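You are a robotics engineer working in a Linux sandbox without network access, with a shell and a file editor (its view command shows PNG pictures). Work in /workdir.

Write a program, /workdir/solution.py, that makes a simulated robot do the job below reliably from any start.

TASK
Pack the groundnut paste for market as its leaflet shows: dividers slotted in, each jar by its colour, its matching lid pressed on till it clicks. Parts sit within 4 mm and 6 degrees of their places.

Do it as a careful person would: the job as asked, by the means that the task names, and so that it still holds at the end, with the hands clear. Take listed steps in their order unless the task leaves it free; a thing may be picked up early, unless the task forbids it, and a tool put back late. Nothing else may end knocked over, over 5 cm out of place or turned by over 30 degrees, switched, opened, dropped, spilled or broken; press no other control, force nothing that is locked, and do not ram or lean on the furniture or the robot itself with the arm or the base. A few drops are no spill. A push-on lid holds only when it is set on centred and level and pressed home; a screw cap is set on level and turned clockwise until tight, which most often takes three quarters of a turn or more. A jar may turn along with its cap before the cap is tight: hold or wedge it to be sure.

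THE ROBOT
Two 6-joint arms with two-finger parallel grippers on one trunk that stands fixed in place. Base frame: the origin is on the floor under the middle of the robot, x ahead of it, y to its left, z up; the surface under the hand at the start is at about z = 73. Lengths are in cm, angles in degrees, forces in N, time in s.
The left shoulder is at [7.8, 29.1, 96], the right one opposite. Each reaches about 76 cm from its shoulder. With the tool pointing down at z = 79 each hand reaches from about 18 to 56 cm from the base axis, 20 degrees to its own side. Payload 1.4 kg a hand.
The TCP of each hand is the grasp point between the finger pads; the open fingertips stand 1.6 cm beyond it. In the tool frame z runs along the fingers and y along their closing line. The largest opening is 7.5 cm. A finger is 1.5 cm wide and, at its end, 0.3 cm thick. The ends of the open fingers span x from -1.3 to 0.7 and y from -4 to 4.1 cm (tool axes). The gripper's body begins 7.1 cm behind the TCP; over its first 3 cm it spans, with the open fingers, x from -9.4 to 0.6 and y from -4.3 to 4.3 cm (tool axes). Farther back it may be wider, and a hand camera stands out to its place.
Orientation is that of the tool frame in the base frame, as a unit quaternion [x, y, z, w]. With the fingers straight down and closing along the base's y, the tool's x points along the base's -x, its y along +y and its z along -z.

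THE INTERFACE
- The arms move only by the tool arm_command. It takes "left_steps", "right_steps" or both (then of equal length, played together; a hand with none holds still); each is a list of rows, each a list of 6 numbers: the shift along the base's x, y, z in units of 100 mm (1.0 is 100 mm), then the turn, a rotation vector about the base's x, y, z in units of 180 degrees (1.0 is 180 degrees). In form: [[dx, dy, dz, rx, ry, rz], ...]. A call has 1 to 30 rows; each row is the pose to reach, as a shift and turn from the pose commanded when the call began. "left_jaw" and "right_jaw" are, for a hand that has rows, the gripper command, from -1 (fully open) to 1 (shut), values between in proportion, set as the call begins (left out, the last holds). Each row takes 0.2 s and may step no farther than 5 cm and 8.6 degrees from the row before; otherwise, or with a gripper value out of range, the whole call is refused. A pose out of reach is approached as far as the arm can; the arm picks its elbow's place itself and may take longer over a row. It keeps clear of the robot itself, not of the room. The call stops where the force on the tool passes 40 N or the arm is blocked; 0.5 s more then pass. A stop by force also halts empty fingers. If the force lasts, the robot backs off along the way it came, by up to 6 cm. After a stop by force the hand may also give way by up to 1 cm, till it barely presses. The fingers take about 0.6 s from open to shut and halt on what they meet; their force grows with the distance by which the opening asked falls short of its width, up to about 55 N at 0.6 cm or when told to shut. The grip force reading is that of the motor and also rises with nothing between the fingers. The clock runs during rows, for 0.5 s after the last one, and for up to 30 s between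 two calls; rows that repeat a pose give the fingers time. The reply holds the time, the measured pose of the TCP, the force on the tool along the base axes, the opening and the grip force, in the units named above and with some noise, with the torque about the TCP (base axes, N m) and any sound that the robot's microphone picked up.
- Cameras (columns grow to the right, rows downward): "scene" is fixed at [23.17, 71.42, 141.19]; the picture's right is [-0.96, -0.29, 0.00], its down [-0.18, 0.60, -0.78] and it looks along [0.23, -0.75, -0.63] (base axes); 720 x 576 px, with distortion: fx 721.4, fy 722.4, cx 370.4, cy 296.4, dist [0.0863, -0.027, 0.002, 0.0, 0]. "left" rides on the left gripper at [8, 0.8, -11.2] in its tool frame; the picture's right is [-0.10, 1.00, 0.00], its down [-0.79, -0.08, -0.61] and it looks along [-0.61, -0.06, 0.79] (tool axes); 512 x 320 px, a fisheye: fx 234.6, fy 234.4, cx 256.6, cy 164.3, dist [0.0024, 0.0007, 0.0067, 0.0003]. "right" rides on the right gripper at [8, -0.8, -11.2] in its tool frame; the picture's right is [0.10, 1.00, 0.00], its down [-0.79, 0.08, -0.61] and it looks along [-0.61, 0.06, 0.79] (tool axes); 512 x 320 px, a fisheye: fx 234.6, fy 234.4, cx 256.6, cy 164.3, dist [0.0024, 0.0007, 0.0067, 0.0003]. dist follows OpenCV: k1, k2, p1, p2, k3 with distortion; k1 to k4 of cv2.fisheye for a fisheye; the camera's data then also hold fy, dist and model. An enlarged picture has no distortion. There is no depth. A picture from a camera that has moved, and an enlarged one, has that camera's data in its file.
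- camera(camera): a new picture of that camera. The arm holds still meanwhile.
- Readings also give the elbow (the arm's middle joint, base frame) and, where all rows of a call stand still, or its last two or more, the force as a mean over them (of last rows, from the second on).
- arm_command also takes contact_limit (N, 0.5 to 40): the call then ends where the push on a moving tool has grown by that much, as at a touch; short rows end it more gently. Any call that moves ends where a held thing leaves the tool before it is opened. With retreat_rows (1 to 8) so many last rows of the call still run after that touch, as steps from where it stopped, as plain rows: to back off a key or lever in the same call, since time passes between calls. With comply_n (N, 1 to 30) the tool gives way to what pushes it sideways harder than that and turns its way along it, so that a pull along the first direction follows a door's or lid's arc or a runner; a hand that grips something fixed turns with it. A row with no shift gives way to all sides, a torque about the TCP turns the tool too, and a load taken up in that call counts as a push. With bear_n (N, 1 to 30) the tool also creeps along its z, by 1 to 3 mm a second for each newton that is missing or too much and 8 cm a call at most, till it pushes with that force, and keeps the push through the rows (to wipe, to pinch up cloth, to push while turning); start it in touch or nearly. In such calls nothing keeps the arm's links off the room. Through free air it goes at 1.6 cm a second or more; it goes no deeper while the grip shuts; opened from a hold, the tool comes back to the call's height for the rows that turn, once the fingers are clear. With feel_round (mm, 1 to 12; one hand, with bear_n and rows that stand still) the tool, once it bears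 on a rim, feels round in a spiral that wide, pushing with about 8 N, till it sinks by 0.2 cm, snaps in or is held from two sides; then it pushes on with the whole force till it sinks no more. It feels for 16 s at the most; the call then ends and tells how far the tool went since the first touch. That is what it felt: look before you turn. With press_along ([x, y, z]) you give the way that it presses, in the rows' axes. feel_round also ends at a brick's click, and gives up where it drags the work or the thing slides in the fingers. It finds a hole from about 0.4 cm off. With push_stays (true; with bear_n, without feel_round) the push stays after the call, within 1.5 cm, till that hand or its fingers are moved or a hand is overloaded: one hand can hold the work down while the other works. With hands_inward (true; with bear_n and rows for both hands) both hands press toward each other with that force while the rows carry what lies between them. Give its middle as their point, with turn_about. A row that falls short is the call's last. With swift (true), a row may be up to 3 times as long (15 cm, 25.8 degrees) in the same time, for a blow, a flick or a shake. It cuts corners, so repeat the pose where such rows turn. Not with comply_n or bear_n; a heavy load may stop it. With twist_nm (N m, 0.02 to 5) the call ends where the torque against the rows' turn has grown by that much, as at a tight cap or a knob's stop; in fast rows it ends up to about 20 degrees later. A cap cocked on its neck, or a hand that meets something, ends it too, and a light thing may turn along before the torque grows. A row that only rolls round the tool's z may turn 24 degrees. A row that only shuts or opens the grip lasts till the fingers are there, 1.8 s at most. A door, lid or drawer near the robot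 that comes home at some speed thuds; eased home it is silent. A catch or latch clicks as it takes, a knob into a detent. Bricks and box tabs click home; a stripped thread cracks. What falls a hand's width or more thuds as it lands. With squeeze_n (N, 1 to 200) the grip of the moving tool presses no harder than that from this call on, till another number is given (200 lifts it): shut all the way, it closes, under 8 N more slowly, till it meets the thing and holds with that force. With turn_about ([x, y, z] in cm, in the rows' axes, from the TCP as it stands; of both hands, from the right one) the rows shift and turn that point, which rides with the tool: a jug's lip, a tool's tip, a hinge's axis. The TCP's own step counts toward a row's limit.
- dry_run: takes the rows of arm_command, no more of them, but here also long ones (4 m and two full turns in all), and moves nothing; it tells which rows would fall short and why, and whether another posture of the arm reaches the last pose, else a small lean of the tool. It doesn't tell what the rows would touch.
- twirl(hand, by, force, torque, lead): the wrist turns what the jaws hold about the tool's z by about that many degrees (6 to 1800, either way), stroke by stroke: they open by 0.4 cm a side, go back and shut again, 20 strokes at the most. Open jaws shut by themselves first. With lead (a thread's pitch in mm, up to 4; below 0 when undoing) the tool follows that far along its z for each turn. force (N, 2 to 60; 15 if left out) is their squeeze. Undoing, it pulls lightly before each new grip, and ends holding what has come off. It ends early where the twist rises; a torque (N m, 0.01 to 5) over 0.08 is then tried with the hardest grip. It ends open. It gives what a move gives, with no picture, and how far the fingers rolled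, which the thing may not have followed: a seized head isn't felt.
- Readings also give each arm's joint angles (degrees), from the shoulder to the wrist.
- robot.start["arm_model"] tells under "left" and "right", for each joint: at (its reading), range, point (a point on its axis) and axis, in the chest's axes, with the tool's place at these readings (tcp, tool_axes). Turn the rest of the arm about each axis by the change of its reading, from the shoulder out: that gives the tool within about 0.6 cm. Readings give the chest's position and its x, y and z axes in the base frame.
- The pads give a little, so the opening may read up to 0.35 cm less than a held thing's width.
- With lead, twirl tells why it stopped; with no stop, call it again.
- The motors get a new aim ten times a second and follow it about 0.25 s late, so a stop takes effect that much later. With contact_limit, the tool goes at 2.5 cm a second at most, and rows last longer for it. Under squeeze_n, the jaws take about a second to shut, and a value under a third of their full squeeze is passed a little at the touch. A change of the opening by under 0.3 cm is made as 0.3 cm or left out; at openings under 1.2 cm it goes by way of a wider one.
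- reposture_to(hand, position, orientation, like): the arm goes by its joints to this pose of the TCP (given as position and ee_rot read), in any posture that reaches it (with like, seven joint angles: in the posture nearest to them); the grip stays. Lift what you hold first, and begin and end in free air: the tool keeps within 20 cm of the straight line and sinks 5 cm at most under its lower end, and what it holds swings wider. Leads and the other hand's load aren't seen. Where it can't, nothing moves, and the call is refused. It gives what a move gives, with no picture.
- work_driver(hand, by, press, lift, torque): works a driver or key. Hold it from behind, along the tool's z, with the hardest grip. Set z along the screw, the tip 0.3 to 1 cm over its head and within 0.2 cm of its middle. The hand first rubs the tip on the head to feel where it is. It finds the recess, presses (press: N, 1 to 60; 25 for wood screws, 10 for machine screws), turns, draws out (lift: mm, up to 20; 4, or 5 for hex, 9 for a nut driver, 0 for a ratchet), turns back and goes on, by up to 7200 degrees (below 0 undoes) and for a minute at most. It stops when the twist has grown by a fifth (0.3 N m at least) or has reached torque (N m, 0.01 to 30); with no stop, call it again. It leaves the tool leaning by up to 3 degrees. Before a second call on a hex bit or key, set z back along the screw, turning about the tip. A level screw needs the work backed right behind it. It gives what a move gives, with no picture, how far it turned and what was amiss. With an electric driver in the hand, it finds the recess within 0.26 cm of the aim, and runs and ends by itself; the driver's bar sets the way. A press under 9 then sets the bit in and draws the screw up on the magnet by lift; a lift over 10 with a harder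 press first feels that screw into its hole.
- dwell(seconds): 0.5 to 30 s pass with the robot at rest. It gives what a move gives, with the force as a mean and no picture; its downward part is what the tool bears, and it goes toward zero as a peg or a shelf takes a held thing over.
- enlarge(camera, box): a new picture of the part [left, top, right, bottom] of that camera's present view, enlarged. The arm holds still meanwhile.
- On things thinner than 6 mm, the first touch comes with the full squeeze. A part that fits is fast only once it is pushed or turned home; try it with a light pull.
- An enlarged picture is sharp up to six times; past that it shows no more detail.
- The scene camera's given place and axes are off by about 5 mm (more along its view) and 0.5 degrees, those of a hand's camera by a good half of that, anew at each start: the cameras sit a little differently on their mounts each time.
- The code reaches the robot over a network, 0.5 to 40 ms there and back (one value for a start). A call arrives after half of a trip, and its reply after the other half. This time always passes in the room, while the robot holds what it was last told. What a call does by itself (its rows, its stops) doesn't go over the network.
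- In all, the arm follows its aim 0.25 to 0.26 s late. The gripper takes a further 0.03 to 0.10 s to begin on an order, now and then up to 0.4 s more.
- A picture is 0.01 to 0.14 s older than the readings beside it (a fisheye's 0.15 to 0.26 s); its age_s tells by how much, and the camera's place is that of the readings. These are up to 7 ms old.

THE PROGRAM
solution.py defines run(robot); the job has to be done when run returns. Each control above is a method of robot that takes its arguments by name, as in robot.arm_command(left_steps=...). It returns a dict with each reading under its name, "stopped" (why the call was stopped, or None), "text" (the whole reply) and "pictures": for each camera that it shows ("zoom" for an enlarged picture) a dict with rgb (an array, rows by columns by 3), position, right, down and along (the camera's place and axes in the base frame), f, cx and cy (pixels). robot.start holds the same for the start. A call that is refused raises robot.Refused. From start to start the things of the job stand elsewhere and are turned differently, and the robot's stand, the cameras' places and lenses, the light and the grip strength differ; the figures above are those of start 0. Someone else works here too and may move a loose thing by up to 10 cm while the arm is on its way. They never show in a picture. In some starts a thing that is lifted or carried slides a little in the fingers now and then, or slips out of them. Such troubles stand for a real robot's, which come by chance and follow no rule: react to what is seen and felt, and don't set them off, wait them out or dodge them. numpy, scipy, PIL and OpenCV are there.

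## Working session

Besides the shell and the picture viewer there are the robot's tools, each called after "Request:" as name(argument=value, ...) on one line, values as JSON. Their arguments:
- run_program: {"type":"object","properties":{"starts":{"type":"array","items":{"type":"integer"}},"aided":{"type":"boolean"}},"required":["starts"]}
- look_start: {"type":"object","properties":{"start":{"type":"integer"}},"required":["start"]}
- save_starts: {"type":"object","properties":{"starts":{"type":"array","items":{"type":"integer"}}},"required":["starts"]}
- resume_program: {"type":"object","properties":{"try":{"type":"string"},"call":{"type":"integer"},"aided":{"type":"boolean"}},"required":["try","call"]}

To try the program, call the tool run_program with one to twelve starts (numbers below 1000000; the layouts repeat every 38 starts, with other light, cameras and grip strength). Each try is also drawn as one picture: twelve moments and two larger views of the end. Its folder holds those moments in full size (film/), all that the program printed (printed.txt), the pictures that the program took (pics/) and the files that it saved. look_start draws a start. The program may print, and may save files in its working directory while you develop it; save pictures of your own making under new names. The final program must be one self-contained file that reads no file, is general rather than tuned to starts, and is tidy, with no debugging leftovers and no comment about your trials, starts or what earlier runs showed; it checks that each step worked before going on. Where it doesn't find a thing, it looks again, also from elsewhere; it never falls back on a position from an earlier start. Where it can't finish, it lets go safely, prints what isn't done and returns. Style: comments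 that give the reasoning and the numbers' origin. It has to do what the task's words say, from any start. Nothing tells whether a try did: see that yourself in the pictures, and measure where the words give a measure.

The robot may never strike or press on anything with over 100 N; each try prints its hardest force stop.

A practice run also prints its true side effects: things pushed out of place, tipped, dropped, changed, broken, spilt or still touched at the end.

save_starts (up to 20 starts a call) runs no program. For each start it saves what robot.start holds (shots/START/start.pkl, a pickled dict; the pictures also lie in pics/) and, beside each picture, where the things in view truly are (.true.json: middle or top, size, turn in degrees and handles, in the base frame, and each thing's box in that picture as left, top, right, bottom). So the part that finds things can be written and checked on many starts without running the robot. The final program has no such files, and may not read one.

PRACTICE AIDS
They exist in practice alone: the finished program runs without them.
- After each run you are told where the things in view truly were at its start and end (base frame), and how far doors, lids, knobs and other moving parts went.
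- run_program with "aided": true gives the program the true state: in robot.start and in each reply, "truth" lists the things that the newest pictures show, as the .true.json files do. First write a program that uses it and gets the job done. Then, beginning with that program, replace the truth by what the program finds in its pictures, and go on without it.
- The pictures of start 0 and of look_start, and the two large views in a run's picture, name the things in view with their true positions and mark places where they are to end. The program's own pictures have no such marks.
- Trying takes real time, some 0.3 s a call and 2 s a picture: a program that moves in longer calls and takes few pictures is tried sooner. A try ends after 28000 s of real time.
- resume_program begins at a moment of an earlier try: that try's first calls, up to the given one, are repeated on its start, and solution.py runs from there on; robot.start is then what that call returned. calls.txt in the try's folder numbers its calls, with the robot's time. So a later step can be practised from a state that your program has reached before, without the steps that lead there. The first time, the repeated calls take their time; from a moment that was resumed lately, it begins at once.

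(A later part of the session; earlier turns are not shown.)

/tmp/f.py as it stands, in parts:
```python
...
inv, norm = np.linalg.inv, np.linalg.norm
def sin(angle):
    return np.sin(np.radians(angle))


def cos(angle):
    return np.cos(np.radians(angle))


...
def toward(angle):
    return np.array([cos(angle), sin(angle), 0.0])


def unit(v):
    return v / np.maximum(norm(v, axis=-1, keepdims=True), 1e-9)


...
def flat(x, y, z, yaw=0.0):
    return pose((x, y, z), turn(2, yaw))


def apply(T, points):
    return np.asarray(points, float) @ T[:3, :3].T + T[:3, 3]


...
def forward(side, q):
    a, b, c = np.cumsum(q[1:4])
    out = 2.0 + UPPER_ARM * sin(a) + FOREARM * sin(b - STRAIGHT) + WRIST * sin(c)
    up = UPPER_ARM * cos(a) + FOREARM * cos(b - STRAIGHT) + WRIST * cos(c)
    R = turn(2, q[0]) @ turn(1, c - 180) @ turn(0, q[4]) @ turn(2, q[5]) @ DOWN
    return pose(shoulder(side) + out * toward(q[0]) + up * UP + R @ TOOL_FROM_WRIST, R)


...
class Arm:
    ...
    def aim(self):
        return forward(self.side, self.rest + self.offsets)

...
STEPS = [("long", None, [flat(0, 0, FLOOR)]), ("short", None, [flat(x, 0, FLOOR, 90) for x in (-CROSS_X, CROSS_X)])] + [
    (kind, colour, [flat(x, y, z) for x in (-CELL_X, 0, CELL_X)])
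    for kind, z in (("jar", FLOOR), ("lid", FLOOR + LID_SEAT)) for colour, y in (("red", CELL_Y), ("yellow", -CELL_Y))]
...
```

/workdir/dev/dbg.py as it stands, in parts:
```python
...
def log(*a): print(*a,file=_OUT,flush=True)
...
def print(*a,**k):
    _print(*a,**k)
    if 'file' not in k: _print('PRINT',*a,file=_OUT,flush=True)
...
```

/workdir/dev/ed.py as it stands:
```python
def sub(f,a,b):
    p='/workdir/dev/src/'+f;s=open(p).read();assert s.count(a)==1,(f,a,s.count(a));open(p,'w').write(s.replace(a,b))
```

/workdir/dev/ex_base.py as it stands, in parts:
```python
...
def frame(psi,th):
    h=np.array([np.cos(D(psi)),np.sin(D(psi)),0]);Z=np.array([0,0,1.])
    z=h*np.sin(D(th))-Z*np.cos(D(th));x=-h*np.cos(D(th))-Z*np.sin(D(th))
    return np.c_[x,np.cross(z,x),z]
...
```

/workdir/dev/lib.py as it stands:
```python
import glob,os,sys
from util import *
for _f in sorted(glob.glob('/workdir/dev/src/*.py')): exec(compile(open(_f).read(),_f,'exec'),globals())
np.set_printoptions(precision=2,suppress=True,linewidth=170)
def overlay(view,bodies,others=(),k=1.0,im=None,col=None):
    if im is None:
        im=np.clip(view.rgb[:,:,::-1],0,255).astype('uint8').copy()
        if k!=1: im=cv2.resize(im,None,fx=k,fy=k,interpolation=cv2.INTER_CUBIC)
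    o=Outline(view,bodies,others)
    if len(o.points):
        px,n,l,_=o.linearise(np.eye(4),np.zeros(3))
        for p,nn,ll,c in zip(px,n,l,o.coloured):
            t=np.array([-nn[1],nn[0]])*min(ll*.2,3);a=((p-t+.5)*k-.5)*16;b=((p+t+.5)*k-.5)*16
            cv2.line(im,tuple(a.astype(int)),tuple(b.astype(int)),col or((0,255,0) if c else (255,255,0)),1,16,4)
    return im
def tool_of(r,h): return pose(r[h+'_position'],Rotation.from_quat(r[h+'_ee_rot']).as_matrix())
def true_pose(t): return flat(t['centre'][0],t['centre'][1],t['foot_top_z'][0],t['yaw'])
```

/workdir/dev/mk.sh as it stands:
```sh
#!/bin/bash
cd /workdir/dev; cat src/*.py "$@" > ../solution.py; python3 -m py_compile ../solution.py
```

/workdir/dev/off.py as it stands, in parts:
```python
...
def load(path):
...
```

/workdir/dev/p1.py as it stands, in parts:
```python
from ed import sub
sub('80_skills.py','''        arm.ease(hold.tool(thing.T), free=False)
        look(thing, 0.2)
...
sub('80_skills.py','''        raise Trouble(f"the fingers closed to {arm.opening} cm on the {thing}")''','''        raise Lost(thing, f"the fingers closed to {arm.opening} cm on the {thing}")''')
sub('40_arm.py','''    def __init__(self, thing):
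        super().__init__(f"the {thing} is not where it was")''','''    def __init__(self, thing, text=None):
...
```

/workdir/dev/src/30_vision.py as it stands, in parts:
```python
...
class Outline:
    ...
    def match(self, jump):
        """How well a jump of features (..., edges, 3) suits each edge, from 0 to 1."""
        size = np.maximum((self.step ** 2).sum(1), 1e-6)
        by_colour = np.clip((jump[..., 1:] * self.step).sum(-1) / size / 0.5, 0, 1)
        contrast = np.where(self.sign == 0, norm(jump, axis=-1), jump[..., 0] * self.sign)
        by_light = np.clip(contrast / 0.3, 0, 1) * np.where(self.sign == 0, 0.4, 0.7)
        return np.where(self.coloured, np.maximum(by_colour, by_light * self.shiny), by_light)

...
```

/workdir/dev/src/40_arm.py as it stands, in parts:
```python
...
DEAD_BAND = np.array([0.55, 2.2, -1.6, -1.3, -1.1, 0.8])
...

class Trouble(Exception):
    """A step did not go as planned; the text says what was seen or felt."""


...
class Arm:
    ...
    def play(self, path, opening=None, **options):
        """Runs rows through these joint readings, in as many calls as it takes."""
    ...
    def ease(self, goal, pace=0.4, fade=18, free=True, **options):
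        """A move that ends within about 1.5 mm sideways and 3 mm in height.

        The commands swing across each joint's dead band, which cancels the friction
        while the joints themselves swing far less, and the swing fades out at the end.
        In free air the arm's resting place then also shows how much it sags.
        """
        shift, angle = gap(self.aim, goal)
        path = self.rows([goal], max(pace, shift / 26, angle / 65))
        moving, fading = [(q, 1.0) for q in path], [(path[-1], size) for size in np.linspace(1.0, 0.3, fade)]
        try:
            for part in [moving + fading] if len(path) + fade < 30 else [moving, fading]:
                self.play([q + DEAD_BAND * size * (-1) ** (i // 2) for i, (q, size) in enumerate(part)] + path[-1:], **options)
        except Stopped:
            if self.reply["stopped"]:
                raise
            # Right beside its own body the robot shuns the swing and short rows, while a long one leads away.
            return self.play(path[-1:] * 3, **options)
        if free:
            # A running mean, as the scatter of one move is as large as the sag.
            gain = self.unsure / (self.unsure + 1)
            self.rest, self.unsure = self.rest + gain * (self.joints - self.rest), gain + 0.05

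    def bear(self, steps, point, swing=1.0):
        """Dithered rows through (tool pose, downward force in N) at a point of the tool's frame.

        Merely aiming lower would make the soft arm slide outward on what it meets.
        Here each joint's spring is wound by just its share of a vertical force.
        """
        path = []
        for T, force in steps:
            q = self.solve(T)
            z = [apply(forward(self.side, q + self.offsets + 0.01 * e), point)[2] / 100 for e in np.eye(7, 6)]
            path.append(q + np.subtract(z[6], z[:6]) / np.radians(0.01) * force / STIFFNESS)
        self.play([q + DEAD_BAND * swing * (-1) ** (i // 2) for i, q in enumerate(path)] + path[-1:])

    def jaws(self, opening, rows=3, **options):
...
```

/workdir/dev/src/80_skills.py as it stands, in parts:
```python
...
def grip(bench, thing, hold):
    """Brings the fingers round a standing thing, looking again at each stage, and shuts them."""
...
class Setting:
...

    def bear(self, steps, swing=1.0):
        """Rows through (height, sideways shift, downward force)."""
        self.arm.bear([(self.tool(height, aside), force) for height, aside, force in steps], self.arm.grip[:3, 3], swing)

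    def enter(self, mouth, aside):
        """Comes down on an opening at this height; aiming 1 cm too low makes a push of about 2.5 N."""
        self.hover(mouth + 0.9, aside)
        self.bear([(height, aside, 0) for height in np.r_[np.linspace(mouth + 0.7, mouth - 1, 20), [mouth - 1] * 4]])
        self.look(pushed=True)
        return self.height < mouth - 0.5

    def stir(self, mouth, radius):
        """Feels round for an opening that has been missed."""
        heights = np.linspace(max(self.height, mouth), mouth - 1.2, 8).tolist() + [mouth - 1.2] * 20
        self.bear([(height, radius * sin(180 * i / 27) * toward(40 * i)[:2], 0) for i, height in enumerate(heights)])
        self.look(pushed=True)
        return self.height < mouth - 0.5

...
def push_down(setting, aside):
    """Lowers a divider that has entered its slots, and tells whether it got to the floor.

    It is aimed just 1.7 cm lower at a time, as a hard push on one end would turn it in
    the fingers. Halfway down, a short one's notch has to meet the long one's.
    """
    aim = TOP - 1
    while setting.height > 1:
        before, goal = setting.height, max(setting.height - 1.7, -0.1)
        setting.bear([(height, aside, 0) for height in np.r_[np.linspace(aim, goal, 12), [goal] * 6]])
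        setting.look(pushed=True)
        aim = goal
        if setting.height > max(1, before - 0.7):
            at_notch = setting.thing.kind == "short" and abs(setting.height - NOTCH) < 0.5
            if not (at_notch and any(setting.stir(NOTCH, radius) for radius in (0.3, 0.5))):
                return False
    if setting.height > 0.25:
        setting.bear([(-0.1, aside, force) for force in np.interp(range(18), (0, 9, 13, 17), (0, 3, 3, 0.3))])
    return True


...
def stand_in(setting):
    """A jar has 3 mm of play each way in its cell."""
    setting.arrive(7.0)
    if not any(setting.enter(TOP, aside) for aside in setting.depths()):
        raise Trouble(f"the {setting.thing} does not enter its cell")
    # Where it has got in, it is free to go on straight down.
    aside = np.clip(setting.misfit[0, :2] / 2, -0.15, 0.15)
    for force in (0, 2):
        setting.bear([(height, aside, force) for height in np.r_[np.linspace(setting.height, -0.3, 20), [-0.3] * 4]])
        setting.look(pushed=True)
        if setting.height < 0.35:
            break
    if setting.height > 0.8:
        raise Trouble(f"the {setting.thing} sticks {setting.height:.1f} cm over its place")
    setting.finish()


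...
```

```bash
cd /workdir/dev; cat > ck.py <<'EOF'
"""stdin rows: start  crate x y yaw | long x y | short x y x y | red x y *3 | yellow x y *3"""
import sys,numpy as np
for l in sys.stdin:
    v=[float(x) for x in l.replace('|',' ').split()]
    if not v: continue
    s,c,yaw,P=int(v[0]),np.array(v[1:3]),np.radians(v[3]),np.array(v[4:]).reshape(-1,2)
    Q=(P-c)@np.array([[np.cos(yaw),-np.sin(yaw)],[np.sin(yaw),np.cos(yaw)]])
    seats=[[(0,0)]]+[[(-3.3,0),(3.3,0)]]*2+[[(x,3.3) for x in(-6.6,0,6.6)]]*3+[[(x,-3.3) for x in(-6.6,0,6.6)]]*3
    flip=[[(x,-y) for x,y in S] for S in seats]
    e=min(([10*min(np.hypot(*(q-p)) for p in S) for q,S in zip(Q,SS)] for SS in (seats,flip)),key=max)
    side='smooth at local '+('+y' if Q[3,1]>0 else '-y')
    print(s,np.round(e,1),'max',round(max(e),1),side)
EOF
python3 ck.py <<'EOF'
230 48.4 -10.5 -88 48.5 -10.5 48.3 -7.1 48.6 -13.7 45.2 -17.4 44.9 -4.1 45.0 -10.5 52.0 -16.9 51.5 -3.7 51.8 -10.2
241 55.5 6.5 -84 55.5 6.5 55.8 3.2 55.1 9.8 52.2 6.2 52.8 -0.4 51.3 12.8 59.5 0.2 57.9 13.5 58.7 6.9
243 54.0 1.0 151 54.0 1.1 51.0 2.6 56.8 -0.6 55.6 3.9 61.2 0.7 49.7 6.9 52.4 -1.8 46.7 1.3 58.4 -5.0
246 53.4 6.8 -91 53.4 6.7 53.3 3.5 53.4 10.1 50.1 13.6 50.0 6.7 50.1 0.1 56.6 6.6 56.8 13.3 56.7 0.0
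252 53.6 4.0 151 53.6 4.1 56.4 2.4 50.8 5.7 61.0 3.6 55.3 6.9 49.4 10.2 57.7 -2.2 46.2 4.4 51.9 1.1
253 53.0 0.7 -156 53.1 0.7 56.0 2.0 50.1 -0.7 57.8 6.5 45.6 1.1 51.7 3.8 60.6 0.4 54.6 -2.2 48.4 -5.0
254 57.7 4.1 -113 57.7 4.2 56.4 1.1 59.0 7.2 52.0 -0.6 57.1 11.5 54.7 5.3 58.2 -3.3 63.4 8.9 60.9 3.0
259 52.9 8.0 -91 53.0 8.0 53.0 11.4 52.9 4.7 49.5 1.4 49.8 14.7 49.7 7.9 56.3 7.9 56.3 14.6 56.2 1.3
261 54.7 8.6 -79 54.7 8.6 55.3 5.4 54.0 11.9 52.8 1.5 51.4 8.1 50.3 14.5 59.3 2.7 57.8 9.4 56.8 15.6
264 51.8 -5.3 -89 51.9 -5.3 51.8 -1.9 51.9 -8.6 48.5 -12.1 48.5 1.2 48.6 -5.4 55.2 -5.2 55.1 1.4 55.4 -11.9
250 39.7 -3.5 -89 39.6 -3.5 39.6 -0.3 39.7 -6.8 36.3 -10.0 36.3 -3.6 36.3 3.1 42.9 -3.5 42.8 3.0 43.1 -10.1
265 45.4 6.8 -86 45.4 6.8 45.6 3.4 45.1 10.1 42.2 6.5 42.5 -0.3 41.6 13.1 49.2 0.4 48.3 13.6 48.7 7.0
EOF
```

```text
230 [1.  1.  1.3 2.3 0.9 1.5 1.1 0.9 2.1] max 2.3 smooth at local -y
241 [0.  0.5 0.6 0.5 1.1 2.4 0.9 2.1 1. ] max 2.4 smooth at local -y
243 [1.  1.1 0.9 0.1 1.7 2.3 0.9 0.7 2.4] max 2.4 smooth at local -y
246 [1.  0.4 0.6 1.8 1.9 2.  1.7 0.4 1.8] max 2.0 smooth at local -y
252 [1.  0.9 1.3 0.9 1.  1.2 1.4 0.9 1. ] max 1.4 smooth at local -y
253 [1.  0.4 1.3 1.5 0.8 1.  2.3 2.8 0.9] max 2.8 smooth at local -y
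254 [1.  0.4 0.6 1.2 1.5 1.  0.5 0.8 2.5] max 2.5 smooth at local -y
259 [1.  1.1 0.6 0.6 0.9 1.9 1.1 0.6 1.2] max 1.9 smooth at local -y
261 [0.  0.5 0.9 0.8 1.4 1.1 1.1 2.2 1.6] max 2.2 smooth at local -y
264 [1.  1.2 0.4 1.8 1.2 1.1 1.1 1.2 1.9] max 1.9 smooth at local -y
250 [1.  1.1 0.6 2.7 1.1 0.6 1.1 1.8 0.6] max 2.7 smooth at local -y
265 [0.  1.1 0.7 1.2 2.9 0.7 0.7 0.7 0.3] max 2.9 smooth at local -y
```

View /workdir/runs/058_start230/film.png

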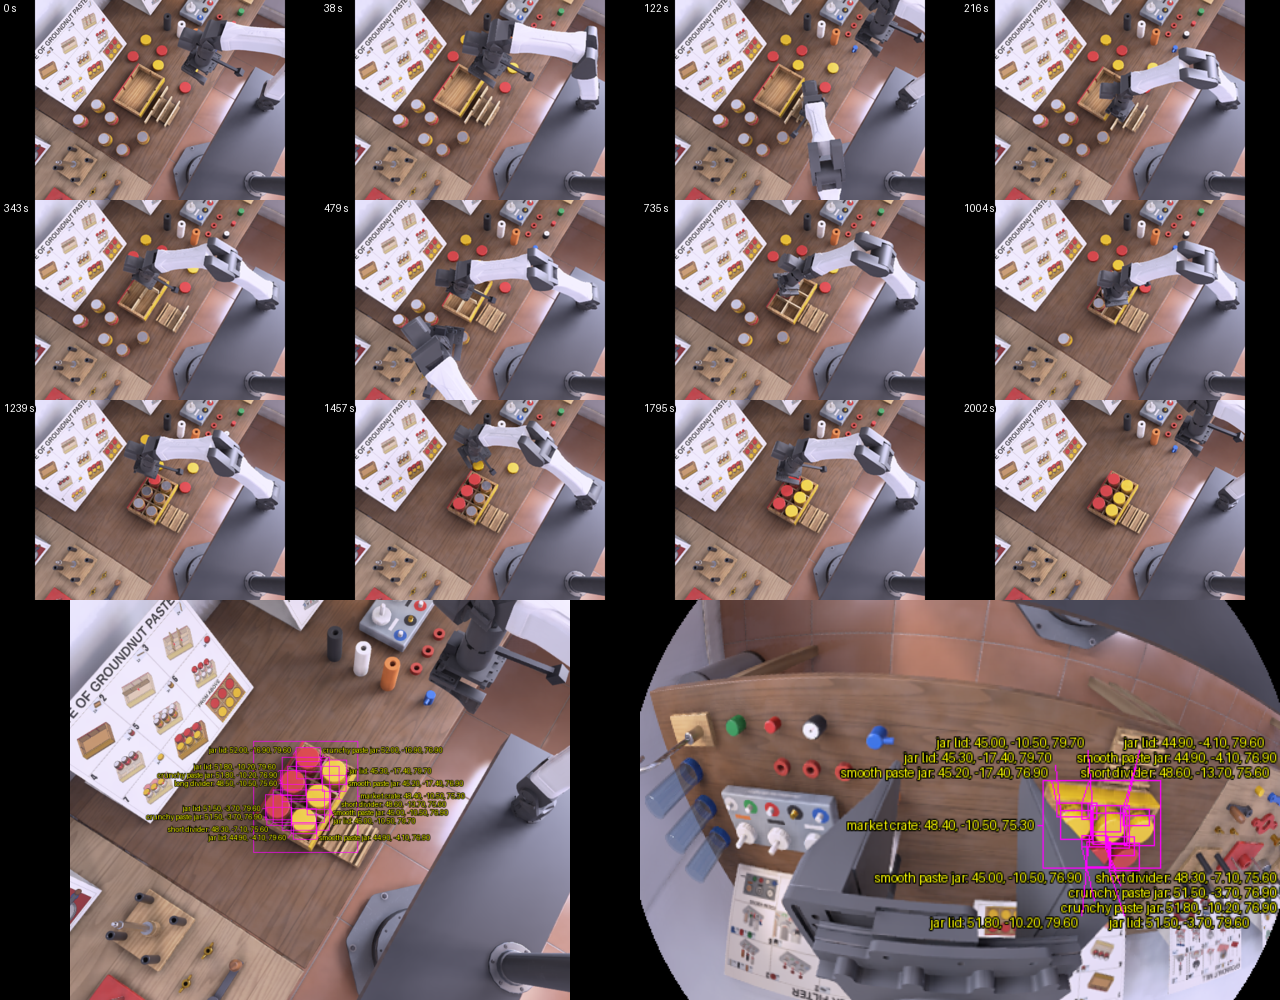

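```bash
cd /workdir/dev; cat > t_cp.py <<'EOF'
import sys,glob,re,pickle,numpy as np
for d in sorted(glob.glob(f'/workdir/runs/{sys.argv[1]}_*')):
    o='';last=None;first=None;name=''
    for l in open(d+'/log.txt'):
        if l.startswith('PLAN'):
            s=pickle.load(open(f"{d}/s{l.split()[-1]}.pkl",'rb'));c=s['state'][12:]
            if first is None: first=c
            if last is not None:
                e=c-last;o+=f' {name}({e[0]:.1f},{e[1]:.1f})' if np.hypot(*e[:2])>.35 else ' '+name
            last=c;name=''.join(w[0] for w in re.match(r'PLAN (.*?) \[',l)[1].split())
    print(d[-3:],o,'TOTAL',(last-first).round(1))
EOF
python3 t_cp.py 058; python3 t_cp.py 057 | sed 's/.*TOTAL//' | tr '\n' ' '
```

```text
230  sr sc(-2.7,0.2) ld sd(-0.9,-0.4) sd(-1.9,-0.5) rj rj(-0.4,-0.1) rj(-0.7,0.1) rj(0.1,-0.4) yj yj(-0.4,0.3) yj rl rl rl rl yl yl yl yl f f f f TOTAL [-7.4 -0.8  0.3]
241  ld sd(0.3,-0.4) sd f rj rj rj yj yj yj rl(0.5,0.2) rl rl rl yl yl yl yl yl f f f f f TOTAL [-0.2  0.1  2.5]
243  sr sc(-4.0,1.0) ld(-0.9,0.5) sd(0.5,0.1) sd(-0.5,-0.3) rj rj(-0.2,-0.3) rj(-0.3,-0.3) rj(-0.6,0.5) yj yj(-0.5,0.2) yj(-0.3,0.4) rl rl rl rl yl yl yl yl yl f f f(0.4,-0.2) f f f f f TOTAL [ -7.1   1.7 -23. ]
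246  ld sd sd d f d rj rj rj(-0.4,0.1) yj yj yj yj(-0.3,0.4) rl(0.3,0.2) rl rl rl yl yl yl yl yl f f TOTAL [-1.1  0.6 -0.5]
250  sr ld(-1.0,-0.6) sd(0.4,0.1) sd(-0.3,-0.3) rj rj rj yj yj yj rl rl rl yl yl yl f f TOTAL [-2.  -0.4 -0. ]
252  sr sc(-3.8,-0.1) ld sd sd(-0.8,-0.6) d rj rj(-0.4,0.2) rj(-0.4,0.4) yj yj yj rl rl rl yl yl yl yl yl f f f f TOTAL [ -5.7  -0.4 -11.1]
253  sr sc(-3.5,0.5) sc(0.2,0.7) ld sd(-0.8,1.6) sd(-0.4,0.5) rj rj(-0.2,0.3) rj(-0.3,0.5) yj yj yj rl(0.6,0.6) rl rl yl yl yl yl f f TOTAL [-5.5  5.5 16.1]
254  sr sc(-2.9,-1.8) ld(-0.4,-0.2) sd(0.5,-0.2) sd d d rj rj(0.4,-0.2) rj rj rj(-0.5,-0.1) yj yj yj yj(-0.5,-0.1) d rl rl(0.3,-0.3) rl rl(-0.4,0.1) yl yl yl yl yl f f f TOTAL [ -3.6  -2.4 -23.5]
259  sc(-4.0,1.2) ld sd(1.2,0.2) sd d d d rj rj rj yj yj yj suf yj rl rl rl rl yl yl yl yl yl f f f f TOTAL [-3.5  2.  -0.5]
261  sr sc(-4.2,2.1) ld sd sd(0.6,-0.4) d rj rj(-0.5,0.1) rj(-0.6,0.3) yj yj(-0.4,0.2) yj rl rl rl rl rl yl yl yl yl f f f f f f f f f TOTAL [-5.9  2.5  4.8]
264  ld(-0.5,-0.1) sd(-0.8,-0.2) sd(-1.0,-0.7) rj rj rj(-0.5,0.1) rj yj yj(-0.4,0.3) yj rl rl rl rl yl yl yl yl f f f TOTAL [-4.2 -0.4 -0.1]
265  ld sd(-0.2,-0.4) sd(-0.4,0.2) rj(-0.5,0.4) rj(-0.6,0.4) rj(-0.4,0.1) yj yj yj rl(0.3,0.3) rl rl yl yl yl yl f f f f TOTAL [-3.1  1.5 -0.3]
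 [-1.4  0.2  2. ]  [-2.2  0.  -2.9]  [-1.1  1.1  0.2]  [-1.9  0.3 -0.1]  [-1.1  1.   2. ]  [-1.9 -0.6 -4. ]  [-5.5  2.2  1.7]  [-1.4  1.1 -0.5]  [-2.7  2.2  3.5]  [-1.  -0.7 -1.6]  [-2.6 -0.6  0.7]  [-3.4 -0.6 -1.8] 
```

```bash
cd /workdir/dev; cat > t_cp2.py <<'EOF'
import sys,glob,re,pickle,numpy as np,collections
S=collections.defaultdict(list)
for d in sorted(glob.glob('/workdir/runs/057_*')+glob.glob('/workdir/runs/055_*')):
    last=None;prev=None
    for f in sorted(glob.glob(d+'/L*.pkl'),key=lambda f:int(f.split('/L')[-1][:-4])):
        s=pickle.load(open(f,'rb'))
        C=[t for t in s['truth'] if 'crate' in t['name']]
        if not C: continue
        c=np.array(C[0]['centre'][:2]);side=1 if s['arm']=='left' else -1
        h=s['arms'][0 if side==1 else 1][4];kind=s['things'][h][0] if h is not None else None
        if last is not None:
            u=c-(6,30*side);u/=np.linalg.norm(u);e=c-last
            if np.linalg.norm(e)<2.5: S[(kind or 'after '+str(prev),)+s['who'][:3]+(s['pushed'],)].append((e@u,np.linalg.norm(e)))
        last=c;prev=kind
for k,v in sorted(S.items(),key=lambda kv:np.sum(kv[1],0)[0]):
    v=np.array(v)
    if v[:,1].sum()>1: print(k,len(v),'sum outward/24 %.2f'%(v[:,0].sum()/24),'mean %.2f abs %.2f max %.1f'%(v[:,0].mean(),v[:,1].mean(),v[:,1].max()))
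EOF
python3 t_cp2.py
```

```text
('jar', 'look', 'stand_in', 'deliver', True) 134 sum outward/24 -0.87 mean -0.16 abs 0.17 max 0.6
('short', 'look', 'enter', 'slot_in', True) 72 sum outward/24 -0.56 mean -0.19 abs 0.23 max 0.7
('jar', 'look', 'enter', '<genexpr>', True) 132 sum outward/24 -0.32 mean -0.06 abs 0.07 max 0.4
('long', 'look', 'enter', 'slot_in', True) 30 sum outward/24 -0.13 mean -0.10 abs 0.14 max 0.4
('short', 'look', 'push_down', 'slot_in', True) 75 sum outward/24 -0.11 mean -0.04 abs 0.20 max 0.8
('after short', 'finish', 'slot_in', 'deliver', None) 46 sum outward/24 -0.07 mean -0.03 abs 0.08 max 0.4
('capped', 'look', 'lower', 'centre', True) 163 sum outward/24 -0.05 mean -0.01 abs 0.01 max 0.1
('short', 'look', 'lower', 'hover', False) 86 sum outward/24 -0.05 mean -0.01 abs 0.02 max 0.4
('long', 'look', 'push_down', 'slot_in', True) 34 sum outward/24 -0.03 mean -0.02 abs 0.16 max 0.4
('lid', 'look', 'enter', 'cap', True) 146 sum outward/24 -0.01 mean -0.00 abs 0.01 max 0.1
('after long', 'finish', 'slot_in', 'deliver', None) 24 sum outward/24 0.00 mean 0.00 abs 0.08 max 0.3
```

```bash
cd /workdir/dev; cat > t_cp3.py <<'EOF'
import sys,glob,re,pickle,numpy as np,collections
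np.set_printoptions(precision=2,suppress=True,linewidth=200)
from off import *
R=collections.defaultdict(list)
for d in sorted(glob.glob('/workdir/runs/057_*')+glob.glob('/workdir/runs/055_*')):
    seq=[]
    for f in sorted(glob.glob(d+'/L*.pkl'),key=lambda f:int(f.split('/L')[-1][:-4])):
        s=pickle.load(open(f,'rb'))
        C=[t for t in s['truth'] if 'crate' in t['name']]
        side=1 if s['arm']=='left' else -1;i=0 if side==1 else 1
        h=s['arms'][i][4]
        if not C or h is None: seq=[];continue
        kind,T=s['things'][h][:2]
        if kind not in('jar','long','short'): continue
        J=min((t for t in s['truth'] if kind in t['name'] and 'lid' not in t['name']),key=lambda t:norm(t['centre']-T[:3,3]),default=None)
        if J is None: continue
        c=np.array(C[0]['centre']);u=unit((np.array(J['centre'])-(6,30*side,0))*[1,1,0])
        q=s['joints'];rest=s['arms'][i][0]
        tool=forward(side,q);aim=forward(side,rest)
        seats=[apply(flat(*c[:2],73,C[0]['yaw']),x[:3,3]) for st in STEPS if st[0]==kind for x in st[2]]
        seat=min(seats,key=lambda p:norm((p-J['centre'])[:2]))
        seq.append((s['who'][1],np.array(J['centre']),c,tool[:3,3],aim[:3,3],seat,s['arms'][i][6][1]))
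        if len(seq)>1 and s['who'][1] in('enter','stand_in','push_down'):
            a,b=seq[-2:]
            R[kind,b[0],b[6]>20].append([(a[1]-a[5])@u,(b[1]-b[5])@u,(b[1]-a[1])@u,(b[2]-a[2])@u,(b[3]-a[3])@u,(b[4]-a[4])@u,(a[3]-a[4])@u,(b[3]-b[4])@u,(b[3]-b[4])[2]])
print('true off before, after | thing moved, crate moved, tool read moved, aim moved | tool-aim before, after, z')
for k,v in sorted(R.items()): print(k,len(v),np.mean(v,0),np.std(v,0))
EOF
python3 t_cp3.py
```

```text
true off before, after | thing moved, crate moved, tool read moved, aim moved | tool-aim before, after, z
('jar', 'enter', False) 70 [-0.04 -0.33 -0.36 -0.05 -0.33  0.02  0.02 -0.33 -0.03] [0.16 0.13 0.22 0.08 0.2  0.06 0.09 0.13 0.2 ]
('jar', 'enter', True) 62 [-0.07 -0.3  -0.31 -0.07 -0.29  0.03  0.01 -0.31 -0.11] [0.17 0.14 0.2  0.08 0.18 0.06 0.09 0.14 0.26]
('jar', 'stand_in', False) 71 [-0.33 -0.19 -0.04 -0.14 -0.07 -0.21 -0.33 -0.19  0.41] [0.12 0.19 0.16 0.1  0.14 0.12 0.13 0.17 0.14]
('jar', 'stand_in', True) 63 [-0.3  -0.06  0.01 -0.18 -0.03 -0.23 -0.31 -0.11  0.41] [0.14 0.2  0.21 0.13 0.19 0.17 0.14 0.18 0.19]
('long', 'enter', False) 20 [ 0.01  0.04 -0.09 -0.12 -0.09 -0.    0.02 -0.07  0.12] [0.14 0.2  0.27 0.13 0.24 0.06 0.09 0.21 0.31]
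('long', 'enter', True) 10 [-0.02  0.05  0.01 -0.06  0.04  0.01  0.02  0.05  0.19] [0.13 0.18 0.23 0.1  0.2  0.06 0.1  0.22 0.33]
('long', 'push_down', False) 23 [-0.01  0.05  0.06  0.01  0.06 -0.1  -0.08  0.08 -0.09] [0.09 0.08 0.12 0.15 0.12 0.15 0.16 0.09 0.21]
('long', 'push_down', True) 11 [ 0.02  0.07 -0.03 -0.08 -0.04 -0.07 -0.    0.03  0.08] [0.1  0.05 0.14 0.14 0.13 0.1  0.14 0.15 0.17]
('short', 'enter', False) 53 [-0.08  0.11 -0.02 -0.2  -0.04  0.01  0.01 -0.04  0.29] [0.2  0.31 0.42 0.21 0.38 0.05 0.09 0.33 0.38]
('short', 'enter', True) 19 [-0.07  0.2   0.11 -0.15  0.09  0.    0.03  0.12  0.38] [0.19 0.29 0.43 0.2  0.42 0.07 0.09 0.36 0.33]
('short', 'push_down', False) 57 [ 0.    0.08  0.04 -0.04  0.04 -0.16 -0.06  0.14  0.05] [0.08 0.06 0.24 0.25 0.23 0.23 0.25 0.2  0.18]
('short', 'push_down', True) 18 [ 0.02  0.03  0.   -0.01  0.02 -0.12 -0.05  0.1   0.09] [0.09 0.09 0.16 0.19 0.16 0.2  0.23 0.18 0.17]
```

```bash
cd /workdir/dev; cp -r src src_bak12; cat > t_ed.py <<'EOF'
from ed import sub
sub('40_arm.py','''    def bear(self, steps, point, swing=1.0):
        """Dithered rows through (tool pose, downward force in N) at a point of the tool's frame.
''','''    def bear(self, steps, point, swing=1.0, fade=0):
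        """Dithered rows through (tool pose, downward force in N) at a point of the tool's frame.
''')
sub('40_arm.py','''        self.play([q + DEAD_BAND * swing * (-1) ** (i // 2) for i, q in enumerate(path)] + path[-1:])
''','''        sizes = swing * np.r_[np.ones(len(path)), np.linspace(0.9, 0.45, fade)]
        self.play(dithered(zip(path + path[-1:] * fade, sizes)) + path[-1:])
''')
sub('40_arm.py','''self.play([q + DEAD_BAND * size * (-1) ** (i // 2) for i, (q, size) in enumerate(part)] + path[-1:], **options)''','''self.play(dithered(part) + path[-1:], **options)''')
sub('40_arm.py','''class Trouble(Exception):''','''def dithered(rows):
    """Joint readings from (readings, size), swung to and fro by that share of the dead bands."""
    return [q + DEAD_BAND * size * (-1) ** (i // 2) for i, (q, size) in enumerate(rows)]


class Trouble(Exception):''')
sub('80_skills.py','''    def bear(self, steps, swing=1.0):
        """Rows through (height, sideways shift, downward force)."""
        self.arm.bear([(self.tool(height, aside), force) for height, aside, force in steps], self.arm.grip[:3, 3], swing)
''','''    def bear(self, steps):
        """Rows through (height, sideways shift, downward force). A full last swing would drag the crate by 2 mm."""
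        self.arm.bear([(self.tool(height, aside), force) for height, aside, force in steps], self.arm.grip[:3, 3], fade=6)
''')
sub('80_skills.py','[mouth - 1] * 4]]','[mouth - 1] * 2]]')
sub('80_skills.py','''+ [mouth - 1.2] * 20
        self.bear([(height, radius * sin(180 * i / 27) * toward(40 * i)[:2], 0) for i, height in enumerate(heights)])''','''+ [mouth - 1.2] * 20
        self.bear([(height, radius * sin(180 * i / 27) * toward(40 * i)[:2], 0) for i, height in enumerate(heights)])''')
sub('80_skills.py','[goal] * 6]])','[goal] * 4]])')
sub('80_skills.py','[-0.3] * 4]])','[-0.3] * 2]])')
EOF
python3 t_ed.py; ./mk.sh dbg.py; grep -n "setting.bear\|self.bear" src/*.py | cut -c1-170
```

```text
src/80_skills.py:275:        self.bear([(height, aside, 0) for height in np.r_[np.linspace(mouth + 0.7, mouth - 1, 20), [mouth - 1] * 2]])
src/80_skills.py:282:        self.bear([(height, radius * sin(180 * i / 27) * toward(40 * i)[:2], 0) for i, height in enumerate(heights)])
src/80_skills.py:329:        setting.bear([(height, aside, 0) for height in np.r_[np.linspace(aim, goal, 12), [goal] * 4]])
src/80_skills.py:337:        setting.bear([(-0.1, aside, force) for force in np.interp(range(18), (0, 9, 13, 17), (0, 3, 3, 0.3))])
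src/80_skills.py:369:        setting.bear([(height, aside, force) for height in np.r_[np.linspace(setting.height, -0.3, 20), [-0.3] * 2]])
```

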